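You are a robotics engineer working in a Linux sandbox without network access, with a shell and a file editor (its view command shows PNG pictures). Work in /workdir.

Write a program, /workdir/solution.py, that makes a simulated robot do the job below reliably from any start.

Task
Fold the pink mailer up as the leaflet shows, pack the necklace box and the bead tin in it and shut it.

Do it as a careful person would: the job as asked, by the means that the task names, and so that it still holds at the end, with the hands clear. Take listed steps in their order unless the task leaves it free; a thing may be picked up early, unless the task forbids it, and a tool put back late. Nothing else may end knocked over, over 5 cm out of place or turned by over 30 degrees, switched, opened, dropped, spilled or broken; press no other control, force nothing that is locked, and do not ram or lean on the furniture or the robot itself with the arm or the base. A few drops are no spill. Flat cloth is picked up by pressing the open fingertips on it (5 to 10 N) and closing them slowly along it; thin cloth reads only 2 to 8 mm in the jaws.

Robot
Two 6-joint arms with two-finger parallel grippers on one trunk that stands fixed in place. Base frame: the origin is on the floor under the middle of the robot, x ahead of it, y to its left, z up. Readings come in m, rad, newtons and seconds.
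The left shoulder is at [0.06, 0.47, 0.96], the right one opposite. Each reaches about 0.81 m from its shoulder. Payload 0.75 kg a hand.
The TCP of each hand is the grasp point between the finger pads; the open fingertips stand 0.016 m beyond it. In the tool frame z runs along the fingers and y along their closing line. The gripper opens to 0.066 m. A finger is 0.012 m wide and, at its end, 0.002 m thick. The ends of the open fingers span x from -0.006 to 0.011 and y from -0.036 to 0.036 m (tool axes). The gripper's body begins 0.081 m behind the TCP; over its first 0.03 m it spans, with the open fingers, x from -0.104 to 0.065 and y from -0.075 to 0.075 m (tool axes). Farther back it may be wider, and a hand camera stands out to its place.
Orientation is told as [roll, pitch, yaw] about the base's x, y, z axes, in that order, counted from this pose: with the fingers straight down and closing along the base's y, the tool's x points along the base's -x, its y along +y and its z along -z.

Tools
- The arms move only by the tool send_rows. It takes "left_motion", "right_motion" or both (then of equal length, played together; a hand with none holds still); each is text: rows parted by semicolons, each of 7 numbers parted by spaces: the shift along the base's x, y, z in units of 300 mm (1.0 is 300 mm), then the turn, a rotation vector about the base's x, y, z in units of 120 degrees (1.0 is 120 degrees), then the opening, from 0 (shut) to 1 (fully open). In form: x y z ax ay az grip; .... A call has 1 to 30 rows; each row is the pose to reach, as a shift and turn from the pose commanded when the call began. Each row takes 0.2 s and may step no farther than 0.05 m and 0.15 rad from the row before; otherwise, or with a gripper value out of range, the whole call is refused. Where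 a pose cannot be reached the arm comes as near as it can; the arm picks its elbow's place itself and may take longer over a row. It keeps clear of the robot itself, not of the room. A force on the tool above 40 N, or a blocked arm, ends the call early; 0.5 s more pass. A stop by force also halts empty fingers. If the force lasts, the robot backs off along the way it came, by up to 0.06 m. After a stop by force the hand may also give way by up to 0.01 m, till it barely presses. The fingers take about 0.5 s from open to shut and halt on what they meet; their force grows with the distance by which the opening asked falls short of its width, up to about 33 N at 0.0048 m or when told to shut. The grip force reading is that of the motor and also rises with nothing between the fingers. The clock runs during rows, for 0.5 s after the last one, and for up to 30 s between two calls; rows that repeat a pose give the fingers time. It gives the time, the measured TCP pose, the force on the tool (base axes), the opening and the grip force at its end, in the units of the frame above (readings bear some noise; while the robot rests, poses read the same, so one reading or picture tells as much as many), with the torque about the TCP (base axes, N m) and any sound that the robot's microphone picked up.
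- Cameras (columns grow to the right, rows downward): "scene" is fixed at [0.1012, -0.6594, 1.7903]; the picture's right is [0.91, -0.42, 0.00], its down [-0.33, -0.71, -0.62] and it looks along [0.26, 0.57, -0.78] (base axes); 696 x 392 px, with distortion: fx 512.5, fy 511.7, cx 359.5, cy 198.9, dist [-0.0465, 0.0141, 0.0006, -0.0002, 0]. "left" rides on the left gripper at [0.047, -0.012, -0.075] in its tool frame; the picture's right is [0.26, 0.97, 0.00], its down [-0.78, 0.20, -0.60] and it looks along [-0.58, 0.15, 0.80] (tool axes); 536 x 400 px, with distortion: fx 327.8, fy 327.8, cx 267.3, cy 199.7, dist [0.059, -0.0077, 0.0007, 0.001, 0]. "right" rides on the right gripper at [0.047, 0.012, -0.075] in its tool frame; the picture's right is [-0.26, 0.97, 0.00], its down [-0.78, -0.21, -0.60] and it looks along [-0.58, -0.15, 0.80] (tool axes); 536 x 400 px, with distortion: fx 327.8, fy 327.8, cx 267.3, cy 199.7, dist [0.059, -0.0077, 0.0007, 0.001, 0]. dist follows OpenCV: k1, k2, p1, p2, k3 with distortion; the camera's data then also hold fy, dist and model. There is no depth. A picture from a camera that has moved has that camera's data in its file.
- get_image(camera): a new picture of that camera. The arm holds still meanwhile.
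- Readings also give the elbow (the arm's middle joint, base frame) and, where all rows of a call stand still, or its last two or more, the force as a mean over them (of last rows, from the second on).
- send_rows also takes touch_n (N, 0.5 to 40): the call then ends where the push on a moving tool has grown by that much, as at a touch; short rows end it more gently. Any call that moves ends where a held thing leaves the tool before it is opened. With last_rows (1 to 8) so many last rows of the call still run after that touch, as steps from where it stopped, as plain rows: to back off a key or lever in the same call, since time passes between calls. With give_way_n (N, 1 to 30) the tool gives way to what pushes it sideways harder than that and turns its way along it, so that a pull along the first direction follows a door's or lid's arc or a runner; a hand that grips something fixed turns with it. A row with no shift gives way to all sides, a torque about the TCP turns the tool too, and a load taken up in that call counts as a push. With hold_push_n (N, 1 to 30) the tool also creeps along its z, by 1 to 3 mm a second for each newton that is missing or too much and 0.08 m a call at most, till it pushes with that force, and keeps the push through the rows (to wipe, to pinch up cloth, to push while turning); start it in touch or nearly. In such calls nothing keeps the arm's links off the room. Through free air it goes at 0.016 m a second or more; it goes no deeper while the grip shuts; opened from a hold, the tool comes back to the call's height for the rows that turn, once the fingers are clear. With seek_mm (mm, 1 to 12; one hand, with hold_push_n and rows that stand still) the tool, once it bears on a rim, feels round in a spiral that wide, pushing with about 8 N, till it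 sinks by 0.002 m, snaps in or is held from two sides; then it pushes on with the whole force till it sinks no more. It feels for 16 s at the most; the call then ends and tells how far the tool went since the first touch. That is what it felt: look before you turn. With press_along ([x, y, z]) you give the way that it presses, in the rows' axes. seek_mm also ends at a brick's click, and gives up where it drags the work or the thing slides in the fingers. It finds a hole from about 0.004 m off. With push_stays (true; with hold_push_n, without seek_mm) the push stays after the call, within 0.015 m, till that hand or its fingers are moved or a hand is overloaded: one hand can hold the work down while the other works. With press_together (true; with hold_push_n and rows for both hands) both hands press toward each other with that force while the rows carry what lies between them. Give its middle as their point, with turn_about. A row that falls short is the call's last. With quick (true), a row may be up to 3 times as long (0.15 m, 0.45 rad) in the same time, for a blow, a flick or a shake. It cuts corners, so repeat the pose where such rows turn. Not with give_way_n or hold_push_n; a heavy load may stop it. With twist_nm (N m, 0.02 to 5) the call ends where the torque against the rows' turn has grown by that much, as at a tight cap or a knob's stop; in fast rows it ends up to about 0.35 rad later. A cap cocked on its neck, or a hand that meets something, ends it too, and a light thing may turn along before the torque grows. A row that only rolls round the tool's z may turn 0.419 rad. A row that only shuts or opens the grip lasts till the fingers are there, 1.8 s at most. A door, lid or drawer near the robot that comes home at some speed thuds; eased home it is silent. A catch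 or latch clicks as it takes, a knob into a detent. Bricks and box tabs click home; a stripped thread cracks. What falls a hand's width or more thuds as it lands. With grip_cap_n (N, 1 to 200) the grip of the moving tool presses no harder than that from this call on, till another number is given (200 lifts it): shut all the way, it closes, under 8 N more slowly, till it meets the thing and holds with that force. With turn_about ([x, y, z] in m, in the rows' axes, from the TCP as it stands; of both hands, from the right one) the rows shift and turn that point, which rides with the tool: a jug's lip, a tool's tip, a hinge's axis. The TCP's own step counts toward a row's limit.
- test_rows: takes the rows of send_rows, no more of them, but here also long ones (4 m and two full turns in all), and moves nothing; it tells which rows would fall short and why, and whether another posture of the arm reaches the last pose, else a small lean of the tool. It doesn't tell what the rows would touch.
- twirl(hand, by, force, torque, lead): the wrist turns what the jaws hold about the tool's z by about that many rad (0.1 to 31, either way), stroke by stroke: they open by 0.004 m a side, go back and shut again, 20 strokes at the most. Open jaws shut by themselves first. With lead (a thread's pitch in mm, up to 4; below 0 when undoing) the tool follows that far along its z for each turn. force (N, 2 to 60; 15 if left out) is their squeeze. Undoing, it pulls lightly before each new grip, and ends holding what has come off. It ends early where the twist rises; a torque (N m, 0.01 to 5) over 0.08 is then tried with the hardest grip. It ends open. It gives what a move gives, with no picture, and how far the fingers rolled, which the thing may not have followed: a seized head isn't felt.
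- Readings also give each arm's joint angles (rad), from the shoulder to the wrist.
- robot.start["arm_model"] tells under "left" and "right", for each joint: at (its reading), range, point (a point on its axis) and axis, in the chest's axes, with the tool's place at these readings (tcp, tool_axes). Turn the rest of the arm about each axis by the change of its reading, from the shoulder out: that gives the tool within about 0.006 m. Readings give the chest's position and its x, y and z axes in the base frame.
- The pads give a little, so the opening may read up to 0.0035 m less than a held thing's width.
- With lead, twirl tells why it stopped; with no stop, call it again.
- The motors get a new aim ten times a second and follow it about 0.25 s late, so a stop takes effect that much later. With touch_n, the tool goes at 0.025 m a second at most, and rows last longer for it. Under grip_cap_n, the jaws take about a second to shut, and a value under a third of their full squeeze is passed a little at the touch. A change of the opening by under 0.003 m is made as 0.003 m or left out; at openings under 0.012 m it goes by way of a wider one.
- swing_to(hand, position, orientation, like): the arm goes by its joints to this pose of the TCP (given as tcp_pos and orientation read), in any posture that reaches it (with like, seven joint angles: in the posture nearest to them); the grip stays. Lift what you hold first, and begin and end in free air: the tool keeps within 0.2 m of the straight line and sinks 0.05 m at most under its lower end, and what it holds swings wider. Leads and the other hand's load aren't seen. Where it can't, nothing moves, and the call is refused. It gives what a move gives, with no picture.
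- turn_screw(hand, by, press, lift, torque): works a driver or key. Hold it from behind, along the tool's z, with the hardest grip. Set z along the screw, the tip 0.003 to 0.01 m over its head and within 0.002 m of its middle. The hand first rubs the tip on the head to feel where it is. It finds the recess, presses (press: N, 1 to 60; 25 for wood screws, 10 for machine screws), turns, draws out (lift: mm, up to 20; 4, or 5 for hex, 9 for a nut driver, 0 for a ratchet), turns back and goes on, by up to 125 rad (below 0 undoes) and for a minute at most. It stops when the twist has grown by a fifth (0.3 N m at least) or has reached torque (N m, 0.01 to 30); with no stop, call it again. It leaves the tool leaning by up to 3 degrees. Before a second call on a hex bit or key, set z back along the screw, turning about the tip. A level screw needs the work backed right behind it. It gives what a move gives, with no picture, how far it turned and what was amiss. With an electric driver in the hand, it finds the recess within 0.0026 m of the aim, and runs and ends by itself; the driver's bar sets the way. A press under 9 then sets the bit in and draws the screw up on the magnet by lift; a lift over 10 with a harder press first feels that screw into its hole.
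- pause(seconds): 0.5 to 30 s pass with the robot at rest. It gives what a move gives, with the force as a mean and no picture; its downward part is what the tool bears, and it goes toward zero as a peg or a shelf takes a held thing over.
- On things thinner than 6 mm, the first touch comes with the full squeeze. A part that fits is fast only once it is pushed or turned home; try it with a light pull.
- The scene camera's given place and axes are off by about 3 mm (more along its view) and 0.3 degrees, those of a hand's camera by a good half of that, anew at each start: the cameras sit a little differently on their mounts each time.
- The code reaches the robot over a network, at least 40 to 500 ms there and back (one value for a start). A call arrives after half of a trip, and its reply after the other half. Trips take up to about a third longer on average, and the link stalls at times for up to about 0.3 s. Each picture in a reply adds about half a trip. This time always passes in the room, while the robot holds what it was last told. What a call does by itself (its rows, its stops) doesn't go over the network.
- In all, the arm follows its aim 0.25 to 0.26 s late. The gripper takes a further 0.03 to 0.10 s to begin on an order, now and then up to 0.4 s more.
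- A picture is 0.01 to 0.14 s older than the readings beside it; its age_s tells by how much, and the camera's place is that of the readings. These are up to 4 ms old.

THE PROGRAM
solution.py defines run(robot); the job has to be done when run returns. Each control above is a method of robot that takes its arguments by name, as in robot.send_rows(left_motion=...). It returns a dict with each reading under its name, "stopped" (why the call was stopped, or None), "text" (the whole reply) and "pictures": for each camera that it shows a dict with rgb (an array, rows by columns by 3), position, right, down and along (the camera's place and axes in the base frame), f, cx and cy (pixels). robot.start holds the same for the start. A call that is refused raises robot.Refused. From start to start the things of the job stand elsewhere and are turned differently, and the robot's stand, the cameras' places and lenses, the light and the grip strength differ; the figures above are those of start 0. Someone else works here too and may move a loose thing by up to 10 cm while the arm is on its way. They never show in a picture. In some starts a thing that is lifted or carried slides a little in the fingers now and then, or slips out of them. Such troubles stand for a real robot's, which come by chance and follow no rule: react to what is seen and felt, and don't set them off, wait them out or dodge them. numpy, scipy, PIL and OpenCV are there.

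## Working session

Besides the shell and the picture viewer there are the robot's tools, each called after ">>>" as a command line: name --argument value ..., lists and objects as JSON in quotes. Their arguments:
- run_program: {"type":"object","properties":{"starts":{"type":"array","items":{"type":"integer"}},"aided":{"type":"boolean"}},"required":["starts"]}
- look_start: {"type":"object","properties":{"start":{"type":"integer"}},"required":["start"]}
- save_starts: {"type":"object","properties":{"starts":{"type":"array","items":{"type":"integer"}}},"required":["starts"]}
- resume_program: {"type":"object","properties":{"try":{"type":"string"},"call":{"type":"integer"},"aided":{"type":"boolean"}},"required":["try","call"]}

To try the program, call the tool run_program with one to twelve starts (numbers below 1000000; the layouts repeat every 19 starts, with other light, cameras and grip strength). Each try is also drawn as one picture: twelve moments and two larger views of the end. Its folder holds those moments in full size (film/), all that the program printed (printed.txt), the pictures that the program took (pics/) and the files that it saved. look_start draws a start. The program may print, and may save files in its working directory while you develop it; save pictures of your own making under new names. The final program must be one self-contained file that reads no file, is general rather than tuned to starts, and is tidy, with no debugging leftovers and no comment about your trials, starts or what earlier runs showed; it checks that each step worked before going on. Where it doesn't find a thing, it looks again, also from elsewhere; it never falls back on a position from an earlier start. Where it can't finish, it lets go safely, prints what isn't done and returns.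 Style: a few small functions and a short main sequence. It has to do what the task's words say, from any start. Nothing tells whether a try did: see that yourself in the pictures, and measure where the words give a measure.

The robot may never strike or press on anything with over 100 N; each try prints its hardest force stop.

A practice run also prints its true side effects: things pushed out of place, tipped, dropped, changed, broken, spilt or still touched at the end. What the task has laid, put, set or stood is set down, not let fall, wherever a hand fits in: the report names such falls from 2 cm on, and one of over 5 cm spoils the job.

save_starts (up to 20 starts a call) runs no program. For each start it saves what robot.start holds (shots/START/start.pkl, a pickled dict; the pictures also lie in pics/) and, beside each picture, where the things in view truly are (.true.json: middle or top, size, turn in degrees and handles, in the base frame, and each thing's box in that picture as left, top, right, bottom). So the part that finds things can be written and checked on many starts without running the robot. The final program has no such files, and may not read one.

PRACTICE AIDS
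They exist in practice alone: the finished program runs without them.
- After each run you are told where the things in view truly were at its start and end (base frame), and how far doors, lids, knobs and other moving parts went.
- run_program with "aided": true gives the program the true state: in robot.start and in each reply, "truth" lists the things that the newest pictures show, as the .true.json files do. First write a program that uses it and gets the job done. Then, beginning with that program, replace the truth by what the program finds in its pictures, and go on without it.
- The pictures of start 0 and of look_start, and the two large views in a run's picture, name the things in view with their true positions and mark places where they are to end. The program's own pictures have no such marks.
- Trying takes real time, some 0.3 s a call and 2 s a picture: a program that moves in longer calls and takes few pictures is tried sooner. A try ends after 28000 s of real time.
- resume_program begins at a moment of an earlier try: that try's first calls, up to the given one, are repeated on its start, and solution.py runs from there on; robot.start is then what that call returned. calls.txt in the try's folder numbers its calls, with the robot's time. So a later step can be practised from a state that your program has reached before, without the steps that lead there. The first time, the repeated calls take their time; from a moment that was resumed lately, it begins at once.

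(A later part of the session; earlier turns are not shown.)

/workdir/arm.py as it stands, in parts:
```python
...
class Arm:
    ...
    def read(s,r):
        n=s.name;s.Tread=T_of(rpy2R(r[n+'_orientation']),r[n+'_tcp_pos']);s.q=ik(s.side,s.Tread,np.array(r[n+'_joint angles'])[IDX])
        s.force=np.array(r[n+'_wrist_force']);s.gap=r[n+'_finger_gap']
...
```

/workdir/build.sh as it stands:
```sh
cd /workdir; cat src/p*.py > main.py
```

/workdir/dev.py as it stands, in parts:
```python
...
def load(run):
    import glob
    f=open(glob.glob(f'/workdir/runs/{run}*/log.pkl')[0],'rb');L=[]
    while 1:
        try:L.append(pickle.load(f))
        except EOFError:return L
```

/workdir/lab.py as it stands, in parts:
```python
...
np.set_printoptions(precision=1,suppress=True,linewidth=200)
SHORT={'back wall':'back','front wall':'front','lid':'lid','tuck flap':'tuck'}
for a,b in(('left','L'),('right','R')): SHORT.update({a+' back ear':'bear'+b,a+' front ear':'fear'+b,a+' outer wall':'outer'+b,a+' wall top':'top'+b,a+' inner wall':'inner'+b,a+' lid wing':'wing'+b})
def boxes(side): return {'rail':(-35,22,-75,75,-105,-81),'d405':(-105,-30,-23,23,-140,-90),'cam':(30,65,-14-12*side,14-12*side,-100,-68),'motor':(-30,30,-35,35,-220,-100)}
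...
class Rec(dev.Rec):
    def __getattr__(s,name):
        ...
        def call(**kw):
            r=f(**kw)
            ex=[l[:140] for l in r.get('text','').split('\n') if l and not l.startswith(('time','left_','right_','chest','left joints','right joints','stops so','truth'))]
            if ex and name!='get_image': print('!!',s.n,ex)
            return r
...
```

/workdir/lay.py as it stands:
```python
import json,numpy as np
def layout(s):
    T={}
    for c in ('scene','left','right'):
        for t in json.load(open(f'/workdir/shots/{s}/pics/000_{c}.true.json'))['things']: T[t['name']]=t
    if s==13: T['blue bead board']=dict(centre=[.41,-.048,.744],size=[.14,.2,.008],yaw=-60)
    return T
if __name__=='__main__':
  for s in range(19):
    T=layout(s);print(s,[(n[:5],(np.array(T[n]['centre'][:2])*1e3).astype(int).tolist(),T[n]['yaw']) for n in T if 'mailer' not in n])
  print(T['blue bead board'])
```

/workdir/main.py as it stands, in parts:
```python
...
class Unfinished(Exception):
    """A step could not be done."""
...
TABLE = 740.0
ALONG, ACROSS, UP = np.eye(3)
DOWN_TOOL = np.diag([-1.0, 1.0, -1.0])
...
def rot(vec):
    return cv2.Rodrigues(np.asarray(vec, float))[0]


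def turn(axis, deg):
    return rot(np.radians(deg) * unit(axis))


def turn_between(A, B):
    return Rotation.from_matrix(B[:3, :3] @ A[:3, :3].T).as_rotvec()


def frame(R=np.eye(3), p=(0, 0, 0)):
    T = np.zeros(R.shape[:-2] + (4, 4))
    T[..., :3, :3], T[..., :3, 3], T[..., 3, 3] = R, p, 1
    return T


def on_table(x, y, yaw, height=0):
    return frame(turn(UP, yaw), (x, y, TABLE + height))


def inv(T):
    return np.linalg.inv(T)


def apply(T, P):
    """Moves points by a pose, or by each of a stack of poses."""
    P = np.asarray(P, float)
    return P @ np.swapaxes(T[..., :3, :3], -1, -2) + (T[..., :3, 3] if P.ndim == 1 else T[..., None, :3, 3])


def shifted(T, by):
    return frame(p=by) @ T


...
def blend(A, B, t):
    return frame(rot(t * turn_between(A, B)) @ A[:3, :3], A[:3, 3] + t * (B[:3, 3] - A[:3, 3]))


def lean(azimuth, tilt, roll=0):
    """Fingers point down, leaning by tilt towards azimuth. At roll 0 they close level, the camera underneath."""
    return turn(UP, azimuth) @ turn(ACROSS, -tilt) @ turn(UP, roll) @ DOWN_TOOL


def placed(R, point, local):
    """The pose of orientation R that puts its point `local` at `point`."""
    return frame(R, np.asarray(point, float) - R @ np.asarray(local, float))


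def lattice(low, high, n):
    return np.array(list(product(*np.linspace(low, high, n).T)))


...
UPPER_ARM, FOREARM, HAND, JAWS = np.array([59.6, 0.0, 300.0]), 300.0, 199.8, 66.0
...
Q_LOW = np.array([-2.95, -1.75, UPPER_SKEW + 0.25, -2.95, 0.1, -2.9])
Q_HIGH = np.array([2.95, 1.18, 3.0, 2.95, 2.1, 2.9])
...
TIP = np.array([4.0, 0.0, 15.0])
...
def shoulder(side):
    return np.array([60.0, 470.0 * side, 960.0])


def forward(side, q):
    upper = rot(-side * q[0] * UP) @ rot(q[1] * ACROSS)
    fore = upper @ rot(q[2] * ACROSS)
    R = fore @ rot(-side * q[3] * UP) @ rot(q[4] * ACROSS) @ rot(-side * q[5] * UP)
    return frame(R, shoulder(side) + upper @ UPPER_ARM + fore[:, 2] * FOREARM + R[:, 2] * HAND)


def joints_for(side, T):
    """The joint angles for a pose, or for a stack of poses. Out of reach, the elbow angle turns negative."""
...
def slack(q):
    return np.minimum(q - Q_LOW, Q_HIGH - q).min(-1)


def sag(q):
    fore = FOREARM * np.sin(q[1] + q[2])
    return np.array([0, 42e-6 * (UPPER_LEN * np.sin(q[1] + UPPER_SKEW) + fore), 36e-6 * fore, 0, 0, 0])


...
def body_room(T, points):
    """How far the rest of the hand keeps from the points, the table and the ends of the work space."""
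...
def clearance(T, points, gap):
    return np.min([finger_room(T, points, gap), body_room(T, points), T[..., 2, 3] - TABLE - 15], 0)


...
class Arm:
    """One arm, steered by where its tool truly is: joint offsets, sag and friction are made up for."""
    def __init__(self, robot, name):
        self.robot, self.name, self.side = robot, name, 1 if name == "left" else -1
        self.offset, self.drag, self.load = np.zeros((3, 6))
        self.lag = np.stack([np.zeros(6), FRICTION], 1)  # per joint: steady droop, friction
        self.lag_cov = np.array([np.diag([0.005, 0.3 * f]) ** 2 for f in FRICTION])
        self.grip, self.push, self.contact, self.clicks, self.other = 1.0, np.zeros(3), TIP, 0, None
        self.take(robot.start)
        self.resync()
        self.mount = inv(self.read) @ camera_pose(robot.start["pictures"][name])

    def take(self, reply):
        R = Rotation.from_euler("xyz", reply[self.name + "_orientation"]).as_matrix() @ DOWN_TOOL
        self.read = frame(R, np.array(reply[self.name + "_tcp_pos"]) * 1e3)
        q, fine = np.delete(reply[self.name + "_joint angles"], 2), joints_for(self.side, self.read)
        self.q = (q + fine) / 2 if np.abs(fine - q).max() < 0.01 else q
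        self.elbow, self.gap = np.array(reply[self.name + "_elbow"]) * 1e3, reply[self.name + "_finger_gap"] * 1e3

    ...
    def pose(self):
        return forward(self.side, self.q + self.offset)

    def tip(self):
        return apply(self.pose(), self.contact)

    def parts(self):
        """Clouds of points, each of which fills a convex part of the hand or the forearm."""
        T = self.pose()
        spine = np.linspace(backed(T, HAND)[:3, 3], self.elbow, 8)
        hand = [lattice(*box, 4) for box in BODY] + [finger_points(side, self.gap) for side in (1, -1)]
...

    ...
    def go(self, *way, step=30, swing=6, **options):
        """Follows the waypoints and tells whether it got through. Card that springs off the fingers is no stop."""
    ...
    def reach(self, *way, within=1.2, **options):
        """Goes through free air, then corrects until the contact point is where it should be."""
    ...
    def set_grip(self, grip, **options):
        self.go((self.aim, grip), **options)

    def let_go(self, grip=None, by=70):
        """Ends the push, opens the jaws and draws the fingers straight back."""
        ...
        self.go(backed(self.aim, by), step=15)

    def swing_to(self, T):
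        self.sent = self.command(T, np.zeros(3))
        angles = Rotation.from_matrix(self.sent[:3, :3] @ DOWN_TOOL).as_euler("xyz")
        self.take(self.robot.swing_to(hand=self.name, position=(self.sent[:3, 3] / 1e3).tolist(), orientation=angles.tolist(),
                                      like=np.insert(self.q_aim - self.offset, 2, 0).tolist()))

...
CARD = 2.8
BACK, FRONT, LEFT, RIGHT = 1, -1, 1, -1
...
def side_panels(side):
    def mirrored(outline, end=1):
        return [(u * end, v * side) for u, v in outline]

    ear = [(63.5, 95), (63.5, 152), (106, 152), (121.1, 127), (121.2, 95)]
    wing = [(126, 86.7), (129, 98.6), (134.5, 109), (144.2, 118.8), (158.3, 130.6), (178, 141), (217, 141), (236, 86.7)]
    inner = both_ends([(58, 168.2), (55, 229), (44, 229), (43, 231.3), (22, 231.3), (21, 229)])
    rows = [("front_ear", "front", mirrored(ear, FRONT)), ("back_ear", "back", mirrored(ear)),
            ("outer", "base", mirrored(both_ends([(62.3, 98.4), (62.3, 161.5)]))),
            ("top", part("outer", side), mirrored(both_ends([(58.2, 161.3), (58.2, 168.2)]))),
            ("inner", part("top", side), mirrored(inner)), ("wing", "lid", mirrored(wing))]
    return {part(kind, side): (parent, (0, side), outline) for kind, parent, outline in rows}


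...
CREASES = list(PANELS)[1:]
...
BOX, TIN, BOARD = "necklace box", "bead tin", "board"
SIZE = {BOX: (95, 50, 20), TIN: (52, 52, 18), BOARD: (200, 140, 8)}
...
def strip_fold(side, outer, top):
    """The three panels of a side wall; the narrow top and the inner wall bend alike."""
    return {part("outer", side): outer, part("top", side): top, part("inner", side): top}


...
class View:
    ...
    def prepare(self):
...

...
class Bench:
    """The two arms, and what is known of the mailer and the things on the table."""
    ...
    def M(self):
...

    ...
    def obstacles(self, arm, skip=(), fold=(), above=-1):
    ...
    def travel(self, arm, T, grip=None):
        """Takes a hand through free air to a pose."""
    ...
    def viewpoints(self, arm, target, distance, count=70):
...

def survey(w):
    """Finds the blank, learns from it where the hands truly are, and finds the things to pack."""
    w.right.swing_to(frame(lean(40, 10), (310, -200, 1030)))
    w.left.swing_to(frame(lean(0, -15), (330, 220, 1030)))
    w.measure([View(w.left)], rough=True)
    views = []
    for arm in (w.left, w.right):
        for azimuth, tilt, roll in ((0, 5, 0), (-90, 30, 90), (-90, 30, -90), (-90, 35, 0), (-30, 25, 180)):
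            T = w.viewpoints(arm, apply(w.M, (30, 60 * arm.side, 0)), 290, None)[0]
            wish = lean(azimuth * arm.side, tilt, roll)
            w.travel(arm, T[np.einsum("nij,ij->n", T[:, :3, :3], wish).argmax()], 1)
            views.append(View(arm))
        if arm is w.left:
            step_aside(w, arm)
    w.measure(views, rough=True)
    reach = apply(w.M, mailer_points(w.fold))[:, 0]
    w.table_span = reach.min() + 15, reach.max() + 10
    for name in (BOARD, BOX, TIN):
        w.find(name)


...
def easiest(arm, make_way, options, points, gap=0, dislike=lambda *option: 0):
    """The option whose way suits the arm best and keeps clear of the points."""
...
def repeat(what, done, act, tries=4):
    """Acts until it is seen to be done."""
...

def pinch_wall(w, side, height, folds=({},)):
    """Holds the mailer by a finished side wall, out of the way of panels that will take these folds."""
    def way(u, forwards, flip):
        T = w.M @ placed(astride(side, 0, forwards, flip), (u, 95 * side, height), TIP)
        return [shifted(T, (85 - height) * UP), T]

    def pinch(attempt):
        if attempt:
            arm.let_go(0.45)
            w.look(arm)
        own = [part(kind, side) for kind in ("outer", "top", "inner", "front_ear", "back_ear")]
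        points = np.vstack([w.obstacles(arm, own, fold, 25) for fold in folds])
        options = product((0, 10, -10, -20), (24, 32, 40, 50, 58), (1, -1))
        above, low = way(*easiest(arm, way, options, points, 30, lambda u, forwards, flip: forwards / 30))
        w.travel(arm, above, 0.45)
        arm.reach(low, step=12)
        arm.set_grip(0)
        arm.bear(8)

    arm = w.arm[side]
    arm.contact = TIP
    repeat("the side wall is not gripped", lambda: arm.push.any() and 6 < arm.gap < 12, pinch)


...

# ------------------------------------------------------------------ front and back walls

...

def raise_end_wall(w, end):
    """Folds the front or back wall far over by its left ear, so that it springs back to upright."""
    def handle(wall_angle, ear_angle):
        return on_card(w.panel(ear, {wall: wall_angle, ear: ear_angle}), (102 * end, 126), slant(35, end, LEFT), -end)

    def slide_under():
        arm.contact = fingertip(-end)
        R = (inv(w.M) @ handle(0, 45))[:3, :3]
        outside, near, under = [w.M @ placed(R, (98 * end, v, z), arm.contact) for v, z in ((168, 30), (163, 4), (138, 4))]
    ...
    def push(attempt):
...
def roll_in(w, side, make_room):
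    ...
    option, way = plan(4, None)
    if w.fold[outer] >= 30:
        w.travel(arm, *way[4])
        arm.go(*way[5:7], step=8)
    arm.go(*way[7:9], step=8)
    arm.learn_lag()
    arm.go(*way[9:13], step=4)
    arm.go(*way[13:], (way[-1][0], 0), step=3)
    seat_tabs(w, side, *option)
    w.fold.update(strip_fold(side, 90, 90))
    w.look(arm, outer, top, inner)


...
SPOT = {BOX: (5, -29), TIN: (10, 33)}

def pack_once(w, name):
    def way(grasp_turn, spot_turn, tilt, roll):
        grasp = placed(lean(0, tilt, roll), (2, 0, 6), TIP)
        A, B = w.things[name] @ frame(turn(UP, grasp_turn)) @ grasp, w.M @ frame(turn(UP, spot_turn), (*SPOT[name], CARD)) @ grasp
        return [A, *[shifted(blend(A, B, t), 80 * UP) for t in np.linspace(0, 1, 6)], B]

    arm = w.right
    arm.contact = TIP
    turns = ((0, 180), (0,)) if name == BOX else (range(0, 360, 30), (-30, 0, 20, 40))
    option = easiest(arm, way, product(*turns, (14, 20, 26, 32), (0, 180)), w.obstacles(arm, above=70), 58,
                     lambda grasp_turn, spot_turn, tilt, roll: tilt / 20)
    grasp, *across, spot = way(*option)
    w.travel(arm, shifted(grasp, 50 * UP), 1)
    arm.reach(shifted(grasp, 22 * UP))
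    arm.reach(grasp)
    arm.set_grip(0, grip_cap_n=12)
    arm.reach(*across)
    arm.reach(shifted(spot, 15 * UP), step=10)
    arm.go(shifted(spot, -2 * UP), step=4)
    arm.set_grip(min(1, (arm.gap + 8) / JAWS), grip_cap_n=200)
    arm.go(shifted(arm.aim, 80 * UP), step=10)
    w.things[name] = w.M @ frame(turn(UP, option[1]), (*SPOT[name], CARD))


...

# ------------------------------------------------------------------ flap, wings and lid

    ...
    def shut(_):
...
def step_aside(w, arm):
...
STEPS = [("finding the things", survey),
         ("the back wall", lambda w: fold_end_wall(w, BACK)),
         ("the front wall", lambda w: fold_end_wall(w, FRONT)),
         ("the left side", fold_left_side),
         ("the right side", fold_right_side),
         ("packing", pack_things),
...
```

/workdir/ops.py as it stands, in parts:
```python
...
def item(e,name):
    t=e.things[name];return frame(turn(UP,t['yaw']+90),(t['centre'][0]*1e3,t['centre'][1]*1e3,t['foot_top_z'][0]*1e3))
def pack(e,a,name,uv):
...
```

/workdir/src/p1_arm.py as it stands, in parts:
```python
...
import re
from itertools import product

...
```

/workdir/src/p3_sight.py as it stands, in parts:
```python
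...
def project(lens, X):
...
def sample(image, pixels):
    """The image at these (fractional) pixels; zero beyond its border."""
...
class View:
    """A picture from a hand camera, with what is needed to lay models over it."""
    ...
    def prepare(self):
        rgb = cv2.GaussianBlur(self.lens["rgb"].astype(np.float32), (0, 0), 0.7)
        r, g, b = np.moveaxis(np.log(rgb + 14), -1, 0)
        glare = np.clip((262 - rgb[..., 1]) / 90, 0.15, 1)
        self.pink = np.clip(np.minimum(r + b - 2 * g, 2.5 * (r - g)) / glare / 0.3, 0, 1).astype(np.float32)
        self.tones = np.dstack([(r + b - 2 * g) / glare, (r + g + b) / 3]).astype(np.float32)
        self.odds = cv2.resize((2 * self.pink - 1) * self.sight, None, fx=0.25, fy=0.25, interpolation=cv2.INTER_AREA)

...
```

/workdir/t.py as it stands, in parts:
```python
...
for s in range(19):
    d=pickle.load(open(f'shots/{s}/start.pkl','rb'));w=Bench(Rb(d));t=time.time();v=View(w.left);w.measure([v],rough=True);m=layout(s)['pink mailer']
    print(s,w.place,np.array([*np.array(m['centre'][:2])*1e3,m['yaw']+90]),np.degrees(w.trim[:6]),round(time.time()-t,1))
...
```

View /workdir/v/a.png

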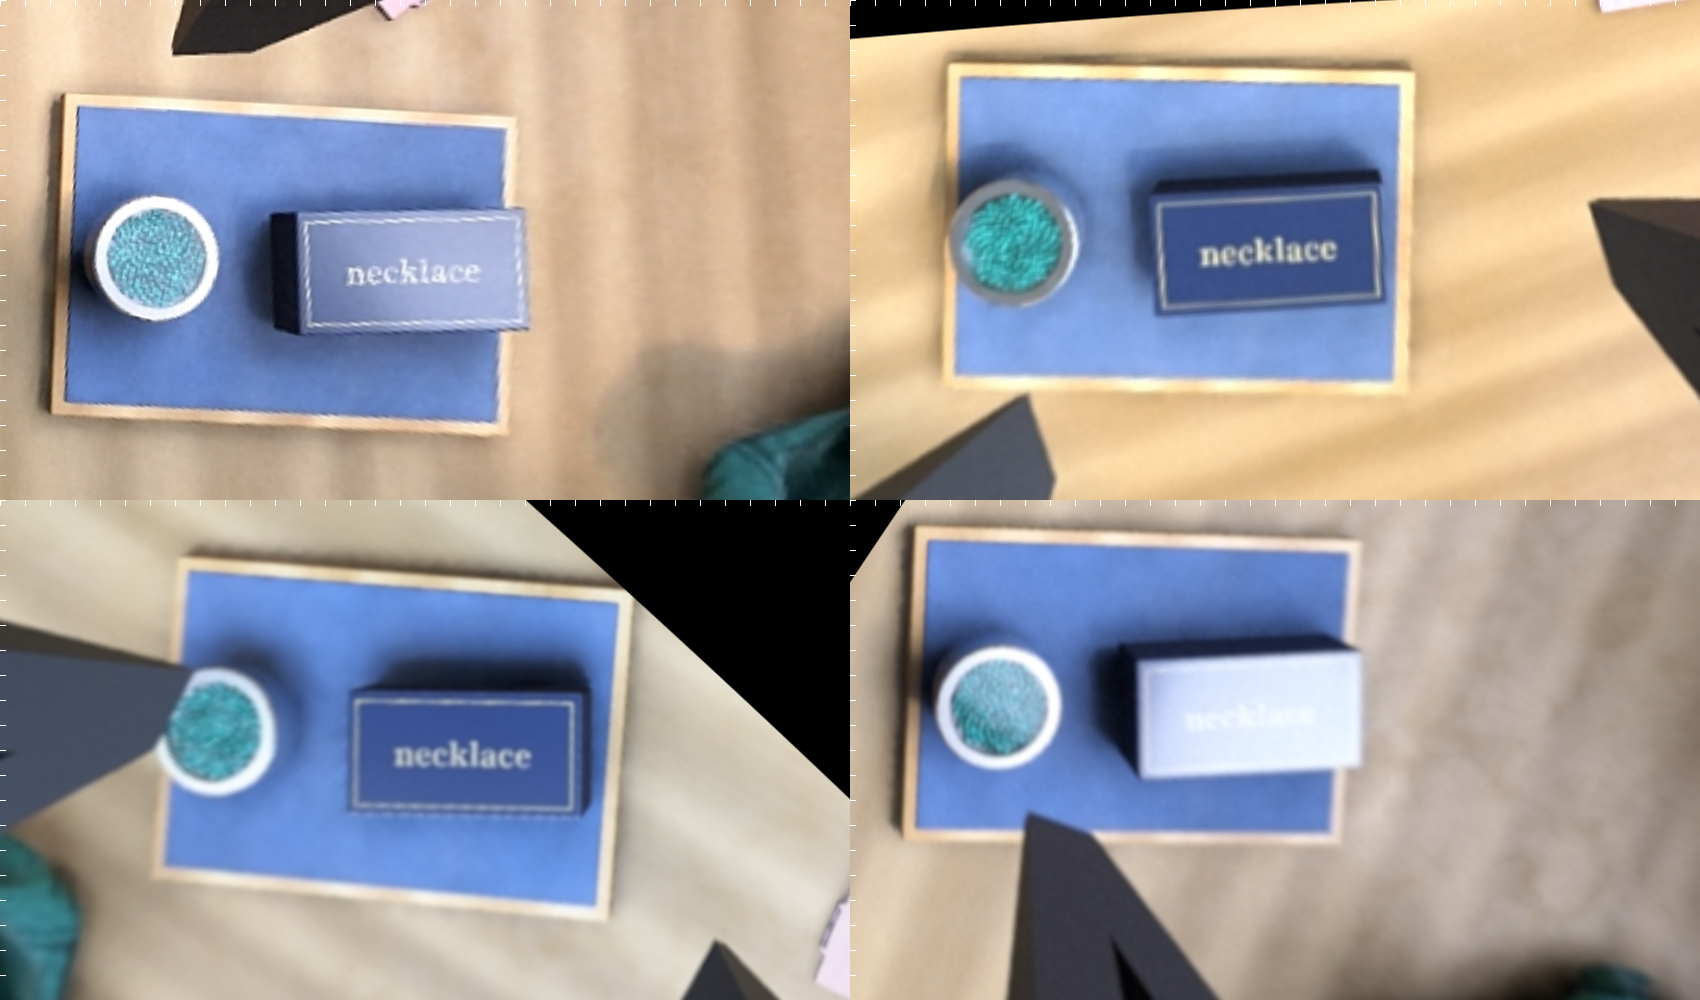

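```bash
cd /workdir; python3 - <<'E'
import re
p=open('src/p3_sight.py').read()
p=p.replace('''        rgb = cv2.GaussianBlur(self.lens["rgb"].astype(np.float32), (0, 0), 0.7)
        r, g, b = np.moveaxis(np.log(rgb + 14), -1, 0)
''','''        rgb = cv2.GaussianBlur(self.lens["rgb"].astype(np.float32), (0, 0), 0.7)
        self.logs = np.log(rgb + 14)
        r, g, b = np.moveaxis(self.logs, -1, 0)
''')
p+='''

def rectangle_marks(a, b, step):
    """Points round a rectangle, each with the direction of its normal."""
    return ([(x, s * b / 2, 90) for x in np.arange(5 - a / 2, a / 2 - 4, step) for s in (1, -1)]
            + [(s * a / 2, y, 0) for y in np.arange(5 - b / 2, b / 2 - 4, step * b / a) for s in (1, -1)])


def circle_marks(radius):
    return [(radius * np.cos(np.radians(a)), radius * np.sin(np.radians(a)), a) for a in range(0, 360, 15)]


# How the top of each thing looks: edge marks, coloured points, weights of log r, g, b in that colour, mm a pixel, turns
LOOKS = {
    BOX: (rectangle_marks(95, 50, 12) + rectangle_marks(87, 42, 12), lattice((-38, -15), (38, 15), 4), (-6, 0, 6), 1, range(0, 180, 3)),
    TIN: (circle_marks(25.5) + circle_marks(20.5), lattice((-12, -12), (12, 12), 4), (-5, 5, 0), 1, [0]),
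    BOARD: (rectangle_marks(188, 128, 15), lattice((-80, -52), (80, 52), 5), (-4, 0, 4), 3, range(0, 180, 3)),
}


def plan_maps(view, eye, name, centre, height, half):
    """The picture as from straight above: its edges across each of twelve directions, then the thing's colour."""
    _, _, tint, scale, _ = LOOKS[name]
    x, y = np.meshgrid(*[np.arange(-half, half + 1) * scale] * 2)
    pixels = project(view.lens, apply(eye, np.dstack([x + centre[0], y + centre[1], 0 * x + TABLE + height])))
    logs = cv2.GaussianBlur(sample(view.logs, pixels), (0, 0), 0.8)
    dy, dx = np.gradient(logs, axis=(0, 1))
    across = np.array([np.linalg.norm(dx * np.cos(a) + dy * np.sin(a), axis=2) for a in np.radians(range(0, 180, 15))])
    edges = np.tanh(np.maximum(across - 2 * np.roll(across, 6, 0), 0) / 0.08)
    return np.r_[edges, [np.clip(logs @ tint, -1, 1)]].astype(np.float32) * (sample(view.sight, pixels) > 0.99)


def match_thing(view, eye, name, centre, foot, radius):
    """The pose near the centre in which the thing best matches the picture, and how well, from 0 to 1."""
    marks, coloured, _, scale, turns = LOOKS[name]
    n, half = int(radius / scale), int((radius + np.hypot(*SIZE[name][:2]) / 2) / scale) + 2
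    maps = plan_maps(view, eye, name, centre, foot + SIZE[name][2], half)

    def mean(points, layers, yaw):
        corners = np.rint(np.array(points)[:, :2] @ turn(UP, yaw)[:2, :2].T / scale).astype(int) + half - n
        return sum(maps[k, y:y + 2 * n + 1, x:x + 2 * n + 1] for (x, y), k in zip(corners, layers)) / len(points)

    scores = np.array([mean(marks, [round((a + yaw) / 15) % 12 for _, _, a in marks], yaw)
                       * (0.4 + 0.6 * mean(coloured, [12] * len(coloured), yaw)) for yaw in turns])
    k, y, x = np.unravel_index(scores.argmax(), scores.shape)
    return on_table(centre[0] + (x - n) * scale, centre[1] + (y - n) * scale, turns[k], foot), scores.max()
'''
open('src/p3_sight.py','w').write(p)

p=open('src/p4_bench.py').read()
p=p.replace('''

def survey(w):''','''
    def ground(self, xy):
        """The height of what lies on the table at this place."""
        for T, size in [(self.M, (123, 190, CARD)), *[(self.things[k], SIZE[k]) for k in self.things if k == BOARD]]:
            if (np.abs(apply(inv(T), (*xy, TABLE))[:2]) < np.array(size[:2]) / 2).all():
                return size[2]
        return 0

    def notice(self, view, name, centre, radius):
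        """Tells whether the view shows the thing near that centre, and notes its pose."""
        eye, T = view.eye(self.trim[9:], np.zeros(6)), frame(p=(*centre, 0))
        for radius in (radius, 12):
            T, score = match_thing(view, eye, name, T[:2, 3], 0 if name == BOARD else self.ground(T[:2, 3]), radius)
        if score > 0.3:
            self.things[name] = T
        return score > 0.3

    def find(self, name, *centres):
        """Looks for a thing round these places with the right hand's camera, from ever other sides."""
        arm = self.right
        for attempt, centre in product(range(4), centres):
            T, effort = self.viewpoints(arm, (*centre, TABLE + 25), 330 if name == BOARD or attempt % 2 else 260, 300)
            if len(T):
                steep = (T @ arm.mount)[:, 2, 2]
                self.travel(arm, T[(effort + 12 * steep + 2 * attempt * self.random.random(len(T))).argmin()], 1)
                if self.notice(View(arm), name, centre, 200 if name == BOARD else 150):
                    return
        raise Unfinished(f"the {name} is not to be seen")

    def where(self, name):
        return self.things[name][:2, 3]


def survey(w):''')
p=p.replace('''    for name in (BOARD, BOX, TIN):
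        w.find(name)
''','''    w.find(BOARD, (380, -200), (450, -50), (350, -350))
''')
open('src/p4_bench.py','w').write(p)

p=open('src/p5_work.py').read()
a=p.index('def pack_once');b=p.index('# ------------------------------------------------------------------ flap')
p=p[:a]+'''def is_packed(w, name):
    a, b, _ = SIZE[name]
    return (np.abs(apply(inv(w.M), w.things[name][:3, 3])[:2]) < (64 - a / 2, 90 - b / 2)).all()


def pack_once(w, name):
    def way(grasp_turn, spot_turn, tilt, roll):
        grasp = placed(lean(0, tilt, roll), (2, 0, 6), TIP)
        A, B = w.things[name] @ frame(turn(UP, grasp_turn)) @ grasp, w.M @ frame(turn(UP, spot_turn), (*SPOT[name], CARD)) @ grasp
        return [A, *[shifted(blend(A, B, t), 80 * UP) for t in np.linspace(0, 1, 6)], B]

    def plan():
        turns = ((0, 180), (0,)) if name == BOX else (range(0, 360, 30), (-30, 0, 20, 40))
        return way(*easiest(arm, way, product(*turns, (14, 20, 26, 32), (0, 180)), w.obstacles(arm, [name, BOARD], above=15), 58,
                            lambda grasp_turn, spot_turn, tilt, roll: tilt / 20))

    arm = w.right
    arm.contact = TIP
    w.travel(arm, shifted(plan()[0], 55 * UP), 1)
    if not w.notice(View(arm), name, w.where(name), 25):
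        return
    grasp, *across, spot = plan()
    w.travel(arm, shifted(grasp, 25 * UP))
    arm.reach(grasp)
    arm.set_grip(0, grip_cap_n=12)
    if arm.gap > 40:
        arm.reach(*across)
    if arm.gap > 40:
        arm.reach(shifted(spot, 15 * UP), step=10)
        arm.go(shifted(spot, -2 * UP), step=4)
        w.things[name] = spot @ inv(grasp) @ w.things[name]
    arm.set_grip(min(1, (arm.gap + 8) / JAWS), grip_cap_n=200)
    arm.go(shifted(arm.aim, 80 * UP), step=10)


def pack(w, name):
    def attempt(_):
        pack_once(w, name)
        w.find(name, w.where(name), (w.where(BOARD) + w.place[:2]) / 2, w.where(BOARD))

    w.find(name, w.where(BOARD))
    repeat(f"the {name} is not packed", lambda: is_packed(w, name), attempt, 5)


'''+p[b:]
open('src/p5_work.py','w').write(p)

p=open('src/p6_main.py').read()
p+='''

def clear_hands(w):
    for arm in (w.right, w.left):
        if arm.grip < 0.3 or arm.push.any():
            arm.let_go(0.45)
        step_aside(w, arm)


def run(robot):
    w = Bench(robot)
    for k, (_, step) in enumerate(STEPS):
        try:
            step(w)
        except (Unfinished, robot.Refused) as trouble:
            print(f"Stopped: {trouble}. Not done: {', '.join(name for name, _ in STEPS[k:])}.")
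            break
    else:
        print("The mailer is folded, packed and shut.")
    try:
        clear_hands(w)
    except (Unfinished, robot.Refused) as trouble:
        print(f"The hands are not clear: {trouble}.")
'''
open('src/p6_main.py','w').write(p)
E
sh build.sh
cat > t5.py <<'E'
from main import *
import pickle,time
from lay import layout
np.set_printoptions(precision=2,suppress=True,linewidth=200)
class Rb:
    def __init__(s,d): s.start=d
    def get_image(s,camera): return s.start
for s in range(19):
    d=pickle.load(open(f'shots/{s}/start.pkl','rb'));w=Bench(Rb(d));t=time.time();v=View(w.right);L=layout(s);out=[]
    for n,k in((BOARD,'blue bead board'),(BOX,BOX),(TIN,TIN)):
        T,sc=match_thing(v,v.eye(np.zeros(9),np.zeros(6)),n,(380,-200),0 if n==BOARD else 8,200 if n==BOARD else 190)
        e=T[:2,3]-np.array(L[k]['centre'][:2])*1e3 if k in L else np.zeros(2)
        out.append(f'{n[:4]} {sc:.2f} {e.round()}')
    print(s,out,round(time.time()-t,1))
E
python3 t5.py
```

```text
0 ['boar 0.07 [0. 0.]', 'neck 0.00 [-280. -179.]', 'bead 0.00 [-177. -164.]'] 0.7
1 ['boar 0.74 [-8. -6.]', 'neck 0.65 [-5. -6.]', 'bead 0.97 [-4. -9.]'] 0.7
2 ['boar 0.42 [-14.   2.]', 'neck 0.78 [-11.   1.]', 'bead 0.32 [ 35. -62.]'] 0.7
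3 ['boar 0.40 [-22.   5.]', 'neck 0.79 [-23.   6.]', 'bead 0.71 [-18.   4.]'] 0.7
4 ['boar 0.77 [10. 15.]', 'neck 0.77 [ 8. 16.]', 'bead 0.75 [ 9. 16.]'] 0.6
5 ['boar 0.59 [14.  5.]', 'neck 0.52 [-61.  82.]', 'bead 0.93 [13.  3.]'] 0.7
6 ['boar 0.62 [0. 0.]', 'neck 0.57 [-57.  19.]', 'bead 0.67 [-15.  -1.]'] 0.6
7 ['boar 0.66 [ 35. -23.]', 'neck 0.73 [ 34. -23.]', 'bead 0.89 [ 32. -20.]'] 0.7
8 ['boar 0.84 [-2. -1.]', 'neck 0.85 [-1.  1.]', 'bead 0.66 [ 4. -2.]'] 0.7
9 ['boar 0.44 [-4. 22.]', 'neck 0.55 [-5. 18.]', 'bead 0.69 [ 0. 22.]'] 0.7
10 ['boar 0.88 [21.  7.]', 'neck 0.79 [18.  3.]', 'bead 0.77 [19.  7.]'] 0.8
11 ['boar 0.37 [  5. -22.]', 'neck 0.77 [  4. -20.]', 'bead 0.88 [ -1. -15.]'] 0.8
12 ['boar 0.38 [-5.  5.]', 'neck 0.63 [-5.  6.]', 'bead 0.43 [-2.  3.]'] 0.7
13 ['boar 0.77 [30. 10.]', 'neck 0.71 [25. 13.]', 'bead 0.83 [26.  5.]'] 0.9
14 ['boar 0.77 [-9. 18.]', 'neck 0.80 [-9. 16.]', 'bead 0.38 [-8. 16.]'] 0.7
15 ['boar 0.06 [0. 0.]', 'neck 0.07 [-119. -247.]', 'bead 0.03 [  31. -230.]'] 0.7
16 ['boar 0.79 [0. 0.]', 'neck 0.56 [-48.  -3.]', 'bead 0.85 [-4. 17.]'] 0.7
17 ['boar 0.64 [-22.  11.]', 'neck 0.60 [-15.  10.]', 'bead 0.97 [-9.  6.]'] 0.7
18 ['boar 0.61 [0. 1.]', 'neck 0.84 [1. 2.]', 'bead 0.49 [ 1. -1.]'] 0.6
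```

```bash
cd /workdir; python3 - <<'E'
p=open('src/p3_sight.py').read()
a=p.index('def rectangle_marks')
p=p[:a]+'''def rectangle_marks(*sizes):
    """For each side of these rectangles: points on it, each with the direction of its normal."""
    along = np.linspace(-0.42, 0.42, 7)
    return ([[(t * a, s * b / 2, 90) for a, b in sizes for t in along] for s in (1, -1)]
            + [[(s * a / 2, t * b, 0) for a, b in sizes for t in along[::2]] for s in (1, -1)])


def circle_marks(*radii):
    return [[(*turn(UP, a)[:2, 0] * r, a) for r in radii for a in range(start, start + 90, 15)] for start in range(0, 360, 90)]


# How the top of each thing looks: edges, coloured points, the weights of log r, g and b in that colour, plain points
LOOKS = {
    BOX: (rectangle_marks((95, 50), (87, 42)), lattice((-38, -15), (38, 15), 4), (-6, 0, 6),
          [(x, y) for x in range(-36, 37, 9) for y in (-14, 14)]),
    TIN: (circle_marks(25.5, 20.5), lattice((-12, -12), (12, 12), 4), (-5, 5, 0), []),
    BOARD: (rectangle_marks((188, 128)), lattice((-80, -52), (80, 52), 5), (-4, 0, 4), []),
}


def plan_maps(view, eye, centre, height, half, scale, tint):
    """The picture as from straight above: its edges across each of twelve directions, a colour, and where it is plain."""
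    x, y = np.meshgrid(*[np.arange(-half, half + 1) * scale] * 2)
    pixels = project(view.lens, apply(eye, np.dstack([x + centre[0], y + centre[1], 0 * x + TABLE + height])))
    logs = cv2.GaussianBlur(sample(view.logs, pixels), (0, 0), 0.8)
    dy, dx = np.gradient(logs, axis=(0, 1))
    across = np.array([np.linalg.norm(dx * np.cos(a) + dy * np.sin(a), axis=2) for a in np.radians(range(0, 180, 15))])
    edges = np.tanh(np.maximum(across - 2 * np.roll(across, 6, 0), 0) / 0.1)
    maps = np.r_[edges, [np.clip(logs @ tint, -1, 1), 1 - np.tanh(across.max(0) / 0.15)]]
    return maps.astype(np.float32) * (sample(view.sight, pixels) > 0.99)


def match_thing(view, eye, name, centre, foot, radius):
    """The pose near the centre in which the thing best matches the picture, and how well, from 0 to 1."""
    def mean(points, layers, yaw):
        corners = np.rint(np.array(points)[:, :2] @ turn(UP, yaw)[:2, :2].T / scale).astype(int) + half - n
        return sum(maps[k, y:y + 2 * n + 1, x:x + 2 * n + 1] for (x, y), k in zip(corners, layers)) / len(points)

    def score(yaw):
        edges = np.prod([0.03 + mean(side, [round((a + yaw) / 15) % 12 for _, _, a in side], yaw) for side in sides], 0) ** 0.25
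        return edges * (0.3 + 0.7 * mean(coloured, repeated(12), yaw)) * (mean(plain, repeated(13), yaw) if plain else 1)

    sides, coloured, tint, plain = LOOKS[name]
    scale, turns = 3 if name == BOARD else 1, [0] if name == TIN else range(0, 180, 3)
    n, half = int(radius / scale), int((radius + np.hypot(*SIZE[name][:2]) / 2) / scale) + 2
    maps = plan_maps(view, eye, centre, foot + SIZE[name][2], half, scale, tint)
    scores = np.array([score(yaw) for yaw in turns])
    k, y, x = np.unravel_index(scores.argmax(), scores.shape)
    return on_table(centre[0] + (x - n) * scale, centre[1] + (y - n) * scale, turns[k], foot), scores.max()
'''
open('src/p3_sight.py','w').write(p)
p=open('src/p1_arm.py').read()
p=p.replace("from itertools import product","from itertools import product, repeat as repeated")
open('src/p1_arm.py','w').write(p)
E
sh build.sh; python3 t5.py
```

```text
0 ['boar 0.03 [0. 0.]', 'neck 0.00 [-280. -179.]', 'bead 0.01 [-177. -164.]'] 0.8
1 ['boar 0.73 [-8. -9.]', 'neck 0.52 [-5. -6.]', 'bead 0.97 [-4. -9.]'] 0.8
2 ['boar 0.23 [-11.  -4.]', 'neck 0.69 [-11.   1.]', 'bead 0.28 [ 35. -62.]'] 0.8
3 ['boar 0.23 [-22.   2.]', 'neck 0.67 [-23.   6.]', 'bead 0.67 [-18.   4.]'] 0.8
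4 ['boar 0.76 [10. 15.]', 'neck 0.60 [ 9. 17.]', 'bead 0.71 [ 9. 16.]'] 0.8
5 ['boar 0.52 [14.  5.]', 'neck 0.32 [-62.  82.]', 'bead 0.92 [13.  3.]'] 0.8
6 ['boar 0.59 [0. 0.]', 'neck 0.33 [-58.  20.]', 'bead 0.62 [-15.  -1.]'] 0.8
7 ['boar 0.75 [ 35. -23.]', 'neck 0.57 [ 34. -24.]', 'bead 0.88 [ 32. -20.]'] 0.7
8 ['boar 0.91 [-2. -1.]', 'neck 0.71 [-1.  0.]', 'bead 0.61 [ 4. -2.]'] 0.7
9 ['boar 0.36 [-4. 22.]', 'neck 0.35 [-5. 18.]', 'bead 0.66 [ 0. 22.]'] 0.7
10 ['boar 0.89 [21.  4.]', 'neck 0.68 [19.  3.]', 'bead 0.74 [19.  7.]'] 0.7
11 ['boar 0.25 [ 32. -25.]', 'neck 0.62 [  4. -20.]', 'bead 0.88 [ -1. -15.]'] 0.8
12 ['boar 0.22 [-8.  5.]', 'neck 0.50 [-5.  5.]', 'bead 0.34 [-2.  3.]'] 0.8
13 ['boar 0.77 [24.  7.]', 'neck 0.61 [25. 12.]', 'bead 0.79 [26.  5.]'] 0.9
14 ['boar 0.75 [-9. 18.]', 'neck 0.69 [-8. 16.]', 'bead 0.31 [-58. 128.]'] 1.0
15 ['boar 0.02 [0. 0.]', 'neck 0.00 [ -78. -254.]', 'bead 0.02 [  37. -229.]'] 0.9
16 ['boar 0.76 [0. 0.]', 'neck 0.41 [-9. 16.]', 'bead 0.82 [-4. 17.]'] 0.9
17 ['boar 0.61 [-19.   8.]', 'neck 0.51 [-15.  10.]', 'bead 0.96 [-9.  6.]'] 0.9
18 ['boar 0.57 [6. 1.]', 'neck 0.73 [0. 2.]', 'bead 0.39 [ 1. -1.]'] 0.9
```

```bash
cd /workdir; cat > harness.py <<'E'
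"""Development harness: runs main.py with logging against the truth, saved states and optional truth override."""
import sys,os,pickle,time,traceback,shutil,glob,copy
import numpy as np
import main as m
from main import *
np.set_printoptions(precision=1,suppress=True,linewidth=220)
NAME={'back wall':'back','front wall':'front','lid':'lid','tuck flap':'flap'}
for a in('left','right'): NAME.update({f'{a} {x}':f'{a}_{y}' for x,y in(('back ear','back_ear'),('front ear','front_ear'),('outer wall','outer'),('wall top','top'),('inner wall','inner'),('lid wing','wing'))})
def sh(n): return n.replace('left_','L').replace('right_','R').replace('front_ear','fe').replace('back_ear','be').replace('outer','o').replace('inner','i').replace('top','t').replace('wing','w')
OUT=None
def log(*a):
    print(*a,file=OUT,flush=True)
class Rec:
    def __init__(s,robot):
        s.r=robot;s.start=robot.start;s.n=0;s.t=0;s.fold={};s.when={};s.place=None;s.things={};s.tilt=0;s.f=open('calls.pkl','wb');s.take(robot.start)
    def take(s,r):
        s.t=r.get('time',s.t)
        if not r.get('pictures'): return
        for t in r.get('truth',[]):
            n=t['name']
            if n=='pink mailer': s.place=np.array([t['centre'][0]*1e3,t['centre'][1]*1e3,(t['yaw']+270)%360-180]);s.tilt=t['tilt'];s.when['M']=s.n
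            elif n[12:] in NAME: s.fold[NAME[n[12:]]]=t['now'];s.when[NAME[n[12:]]]=s.n
            elif n in(BOX,TIN,'blue bead board'):
                k=BOARD if 'board' in n else n;s.things[k]=on_table(t['centre'][0]*1e3,t['centre'][1]*1e3,t['yaw']+90,t['foot_top_z'][0]*1e3-TABLE);s.when[k]=s.n
    def __getattr__(s,name):
        if name=='Refused': return s.r.Refused
        def call(**kw):
            s.n+=1;r=getattr(s.r,name)(**kw);s.take(r)
            pickle.dump((s.n,name,kw,{k:v for k,v in r.items() if k not in('pictures','text')}),s.f);s.f.flush()
            ex=[l[:150] for l in r.get('text','').split('\n') if l and not l.startswith(('time','left_','right_','chest','left joints','right joints','stops so','truth'))]
            if ex and name!='get_image': log('   !!',s.n,ex)
            return r
        return call
def pack_view(v): return dict(side=v.arm.side,mount=v.arm.mount,lens=v.lens,q=v.q,sight=v.sight>.5)
class Obj: pass
def unpack_view(d):
    v=m.View.__new__(m.View);v.arm=Obj();v.arm.side=d['side'];v.arm.mount=d['mount'];v.lens=d['lens'];v.q=d['q'];v.sight=d['sight'].astype('f4');v.prepare();return v
def records(pattern,kind=None):
    for d in sorted(glob.glob(f'/workdir/runs/{pattern}*/views.pkl')):
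        f=open(d,'rb')
        while 1:
            try: r=pickle.load(f)
            except EOFError: break
            r['run']=d.split('/')[-2]
            if kind in(None,r['kind']): yield r
def save(w,name):
    r=w.robot;d={k:v for k,v in w.__dict__.items() if k not in('robot','left','right','arm')}
    pickle.dump(dict(w=d,rec={k:getattr(r,k) for k in('n','fold','when','place','things')},**{a.name:{k:v for k,v in a.__dict__.items() if k not in('robot','other')} for a in(w.left,w.right)}),open(f'st_{name}.pkl','wb'))
def load(robot,run,name):
    d=pickle.load(open(glob.glob(f'/workdir/runs/{run}*/st_{name}.pkl')[0],'rb'));w=m.Bench.__new__(m.Bench);w.__dict__.update(d['w']);w.robot=robot;robot.__dict__.update(d['rec'])
    for n in('left','right'):
        a=m.Arm.__new__(m.Arm);a.__dict__.update(d[n]);a.robot=robot;setattr(w,n,a)
    w.left.other,w.right.other=w.right,w.left;w.arm={LEFT:w.left,RIGHT:w.right};return w
FIX=[]
def hook(override,scene):
    vf=open('views.pkl','wb');measure,notice=m.Bench.measure,m.Bench.notice
    def my_measure(w,views,names=(),*a,**k):
        r=w.robot;rec=dict(kind='mailer',n=r.n,state=w.state,names=names,a=a,k=k,trim=w.trim,trim_cov=w.trim_cov,views=[pack_view(v) for v in views],extra={q:copy.copy(getattr(w,q,None)) for q in('doubt','things')})
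        n0=getattr(views[0],'n',r.n);t=time.process_time();out=measure(w,views,names,*a,**k);t=time.process_time()-t
        if r.place is not None:
            if scene and any(r.when.get(c,-1)<n0 for c in['M',*names]): r.get_image(camera='scene')
            fresh=[c for c in CREASES if r.when.get(c,-1)>=n0];rec.update(place=r.place.copy(),fold=dict(r.fold),fresh=fresh,tilt=r.tilt,got=w.state)
            e=w.place-r.place;bad=[c for c in fresh if abs(w.fold[c]-r.fold[c])>(6 if c in names and c[-3:]!='top' and c[-5:]!='inner' else 15)];far=np.abs(e).max()>5
            show=[c for c in CREASES if c in names or c in bad]
            log(f'   see #{r.n} {views[0].arm.name[0]}{len(views)} M{r.place[0]:.0f},{r.place[1]:.0f},{r.place[2]:.0f}'+(f' tilt{r.tilt}' if r.tilt else '')+f' e{e}'+'*'*int(far),' '.join(f'{sh(c)}:{r.fold.get(c,np.nan):.0f}{"" if c in fresh else "?"}({w.fold[c]:.0f}){"*"*(c in bad)}' for c in show),getattr(w,'note',''))
            if far or bad: FIX.append(r.n)
            if override and len(views)+len(names)>1:
                if far: w.place=r.place.copy()
                w.fold.update({c:r.fold[c] for c in bad})
        else: log(f'   see #{r.n} {w.place}',' '.join(f'{sh(c)}:{w.fold[c]:.0f}' for c in names),getattr(w,'note',''))
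        pickle.dump(rec,vf);vf.flush();save(w,r.n);return out
    def my_notice(w,view,name,centre,radius):
        r=w.robot;rec=dict(kind='thing',n=r.n,view=pack_view(view),name=name,centre=centre,radius=radius,trim=w.trim,true=r.things.get(name),M=w.M);pickle.dump(rec,vf);vf.flush()
        ok=notice(w,view,name,centre,radius);T=r.things.get(name)
        log(f'   spot #{r.n} {name} {ok}',T[:3,3] if T is not None else '',*([w.things[name][:3,3]-T[:3,3],round((np.degrees(turn_between(T,w.things[name])[2])+90)%180-90)] if ok and T is not None else []))
        return ok
    m.Bench.measure,m.Bench.notice=my_measure,my_notice
    init=m.View.__init__
    def my_init(v,arm,*a,**k): init(v,arm,*a,**k);v.n=arm.robot.n
    m.View.__init__=my_init
def trace(names):
    for n in names:
        if not hasattr(m,n): continue
        def wrap(f,n):
            def g(w,*a,**k):
                log(f'{n} #{w.robot.n} t{w.robot.t:.0f}',*[getattr(x,'name',x) for x in a if isinstance(x,(str,int,tuple,m.Arm,np.ndarray))]);return f(w,*a,**k)
            return g
        setattr(m,n,wrap(getattr(m,n),n))
OPS='drag hold_flat pinch_wall carry pry raise_end_wall sweep_ear fold_ear square_wall roll_in seat_tabs press_top pack_once fold_flap swing_by_grip fold_wing shut_lid'.split()
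def peek(w,tag,names='',arm=None,cam='scene'):
    r=w.robot;r.get_image(camera=cam);a=arm
    log(f'   peek {tag} #{r.n} M{r.place} tilt{r.tilt}',*([apply(inv(on_table(*r.place)),a.tip()),'e',(w.M[:3,:3].T@(a.tip()-apply(a.aim,a.contact))).round(),'gap',round(a.gap,1)] if a else []),' '.join(f'{sh(c)}:{r.fold.get(c,np.nan):.0f}{"" if r.when.get(c)==r.n else "?"}' for c in CREASES if sh(c) in names.split() or not names and abs(r.fold.get(c,0))>2))
m.peek=peek;m.log=log
def run(robot,first=0,last=99,resume=None,override=True,script=None,scene=True):
    global OUT
    OUT=open('dev.txt','w');shutil.copy('/workdir/main.py','main_used.py');t0=time.time();r=Rec(robot);hook(override,scene);trace(OPS)
    w=load(r,*resume) if resume else m.Bench(r);name='script'
    try:
        if script: script(w)
        for k,(name,step) in list(enumerate(m.STEPS))[first:last+1]:
            save(w,f's{k}');log(f'== stage {k} {name} #{r.n} t{r.t:.0f} real{time.time()-t0:.0f}');step(w)
        save(w,'end');res='OK'
        if last>=len(m.STEPS)-1: m.clear_hands(w)
    except (m.Unfinished,robot.Refused) as e: res=f'FAIL {name}: {str(e)[:200]}'
    except Exception: res='BUG '+traceback.format_exc()[-700:]
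    log('== end',res,f'#{r.n} t{r.t:.0f} real{time.time()-t0:.0f}');print(res,f'#{r.n} t{r.t:.0f} real{time.time()-t0:.0f} fixes{FIX}')
    if r.place is not None: peek(w,'end')
E
cat > dry.py <<'E'
"""Dry run on an ideal robot: finds bugs, unreachable poses and near misses."""
import sys,os,pickle,inspect,time,traceback
import main as m
from main import *
from lay import layout
np.set_printoptions(precision=1,suppress=True,linewidth=220)
def stack(): return [f.function for f in inspect.stack(0)]
class Fake:
    Refused=KeyError
    def __init__(s,d):
        s.start=d;s.st={k:v for k,v in d.items() if k!='pictures'};s.n=0;s.t=0;s.warn={};s.sent={}
    def put(s,name,T,grip):
        side=1 if name=='left' else -1;q=joints_for(side,T);q=q+sag(q);T=forward(side,q)
        s.st.update({name+'_tcp_pos':T[:3,3]/1e3,name+'_orientation':Rotation.from_matrix(T[:3,:3]@DOWN_TOOL).as_euler('xyz'),name+'_joint angles':np.insert(q,2,0),name+'_elbow':(shoulder(side)+rot(-side*q[0]*UP)@rot(q[1]*ACROSS)@UPPER_ARM)/1e3})
        if grip is not None:
            S=stack();g=grip*66
            if grip==0: g=50 if 'pack_once' in S else 8.5 if 'pinch_wall' in S or 'carry' in S else 2
            s.st[name+'_finger_gap']=g/1e3
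    def reply(s,text=''): s.n+=1;return {**s.st,'stopped':None,'text':text}
    def note(s,what,v):
        S=[f for f in stack() if f in m.__dict__ and f not in('run','repeat') or f in('travel','look')][::-1];k=(what,'/'.join(S[1:4]));s.warn[k]=min(s.warn.get(k,99),round(float(v),2))
    def swing_to(s,hand,position,orientation,like):
        T=s.sent[hand]=frame(Rotation.from_euler('xyz',orientation).as_matrix()@DOWN_TOOL,np.array(position)*1e3);s.put(hand,T,None);return s.reply()
    def send_rows(s,**k):
        name='left' if 'left_motion' in k else 'right';A=s.sent[name];a=getattr(s.w,name);Ts=[]
        for row in k[name+'_motion'].split(';'):
            x=np.array(row.split(),float);Ts.append(frame(rot(x[3:6]*np.radians(120))@A[:3,:3],A[:3,3]+x[:3]*300));s.t+=.2
        s.t+=.8;s.sent[name]=Ts[-1];Ts=np.array(Ts);q=joints_for(a.side,Ts)
        if slack(q).min()<0: s.note(name[0]+' slack q%d'%np.minimum(q-Q_LOW,Q_HIGH-q).min(0).argmin(),slack(q).min())
        b=body_room(Ts,np.vstack(a.other.parts())).min()
        if b<4: s.note(name[0]+' body',b)
        if 'travel' in stack():
            b=min(clearance(Ts,s.w.obstacles(a),a.gap).min(),99)
            if b<5: s.note(name[0]+' travel',b)
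        s.put(name,Ts[-1],x[6]);return s.reply('click' if 'seat_tabs' in stack() else '')
    def pause(s,seconds): s.t+=seconds;return s.reply()
    def get_image(s,camera):
        a=getattr(s.w,camera);C=a.read@a.mount
        return {**s.reply(),'pictures':{camera:{**s.start['pictures'][camera],'position':C[:3,3]/1e3,'right':C[:3,0],'down':C[:3,1],'along':C[:3,2]}}}
def dry(s):
    d=pickle.load(open(f'/workdir/shots/{s}/start.pkl','rb'));L=layout(s);r=Fake(d);w=r.w=Bench(r)
    P=lambda t,z:on_table(t['centre'][0]*1e3,t['centre'][1]*1e3,t['yaw']+90,z);T={BOX:P(L[BOX],8),TIN:P(L[TIN],8)};T[BOARD]=on_table(*(.61*T[BOX][:2,3]+.39*T[TIN][:2,3]),L[TIN]['yaw']+90)
    def measure(w,views,names=(),*a,**k):
        if 'survey' in stack(): t=L['pink mailer'];w.place=np.array([t['centre'][0]*1e3,t['centre'][1]*1e3,t['yaw']+90])
        if 'raise_end_wall' in stack() and w.fold['front']>80: w.fold.update(front=82,left_front_ear=-20)
        return True
    def notice(w,v,name,*a): w.things.setdefault(name,T[name]);return True
    Bench.measure,Bench.notice=measure,notice;t=time.time();res='ok';places=[]
    try:
        for name,f in STEPS: f(w);places.append(w.place.round().astype(int).tolist())
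        clear_hands(w)
    except Unfinished as e: res=f'FAIL {name} {e}'
    print(s,res,r.n,f't{r.t:.0f} cpu{time.time()-t:.0f}',*places[1:6]);print('   ',*[f'{k[0]} {k[1]} {v};' for k,v in r.warn.items()],flush=True)
for s in (map(int,sys.argv[1:]) if sys.argv[1:] else range(19)): dry(s)
E
timeout 550 python3 dry.py 10
```

```text
10 ok 460 t1192 cpu62 [320, 130, 0] [405, 130, -3] [405, 130, -3] [300, 130, 12] [320, 85, 22]
    l slack q5 raise_end_wall/travel -0.0; l body raise_end_wall 2.1; l body carry -36.71; l body  -33.96; l body pinch_wall -7.39; l body shut_lid -2.82;
```

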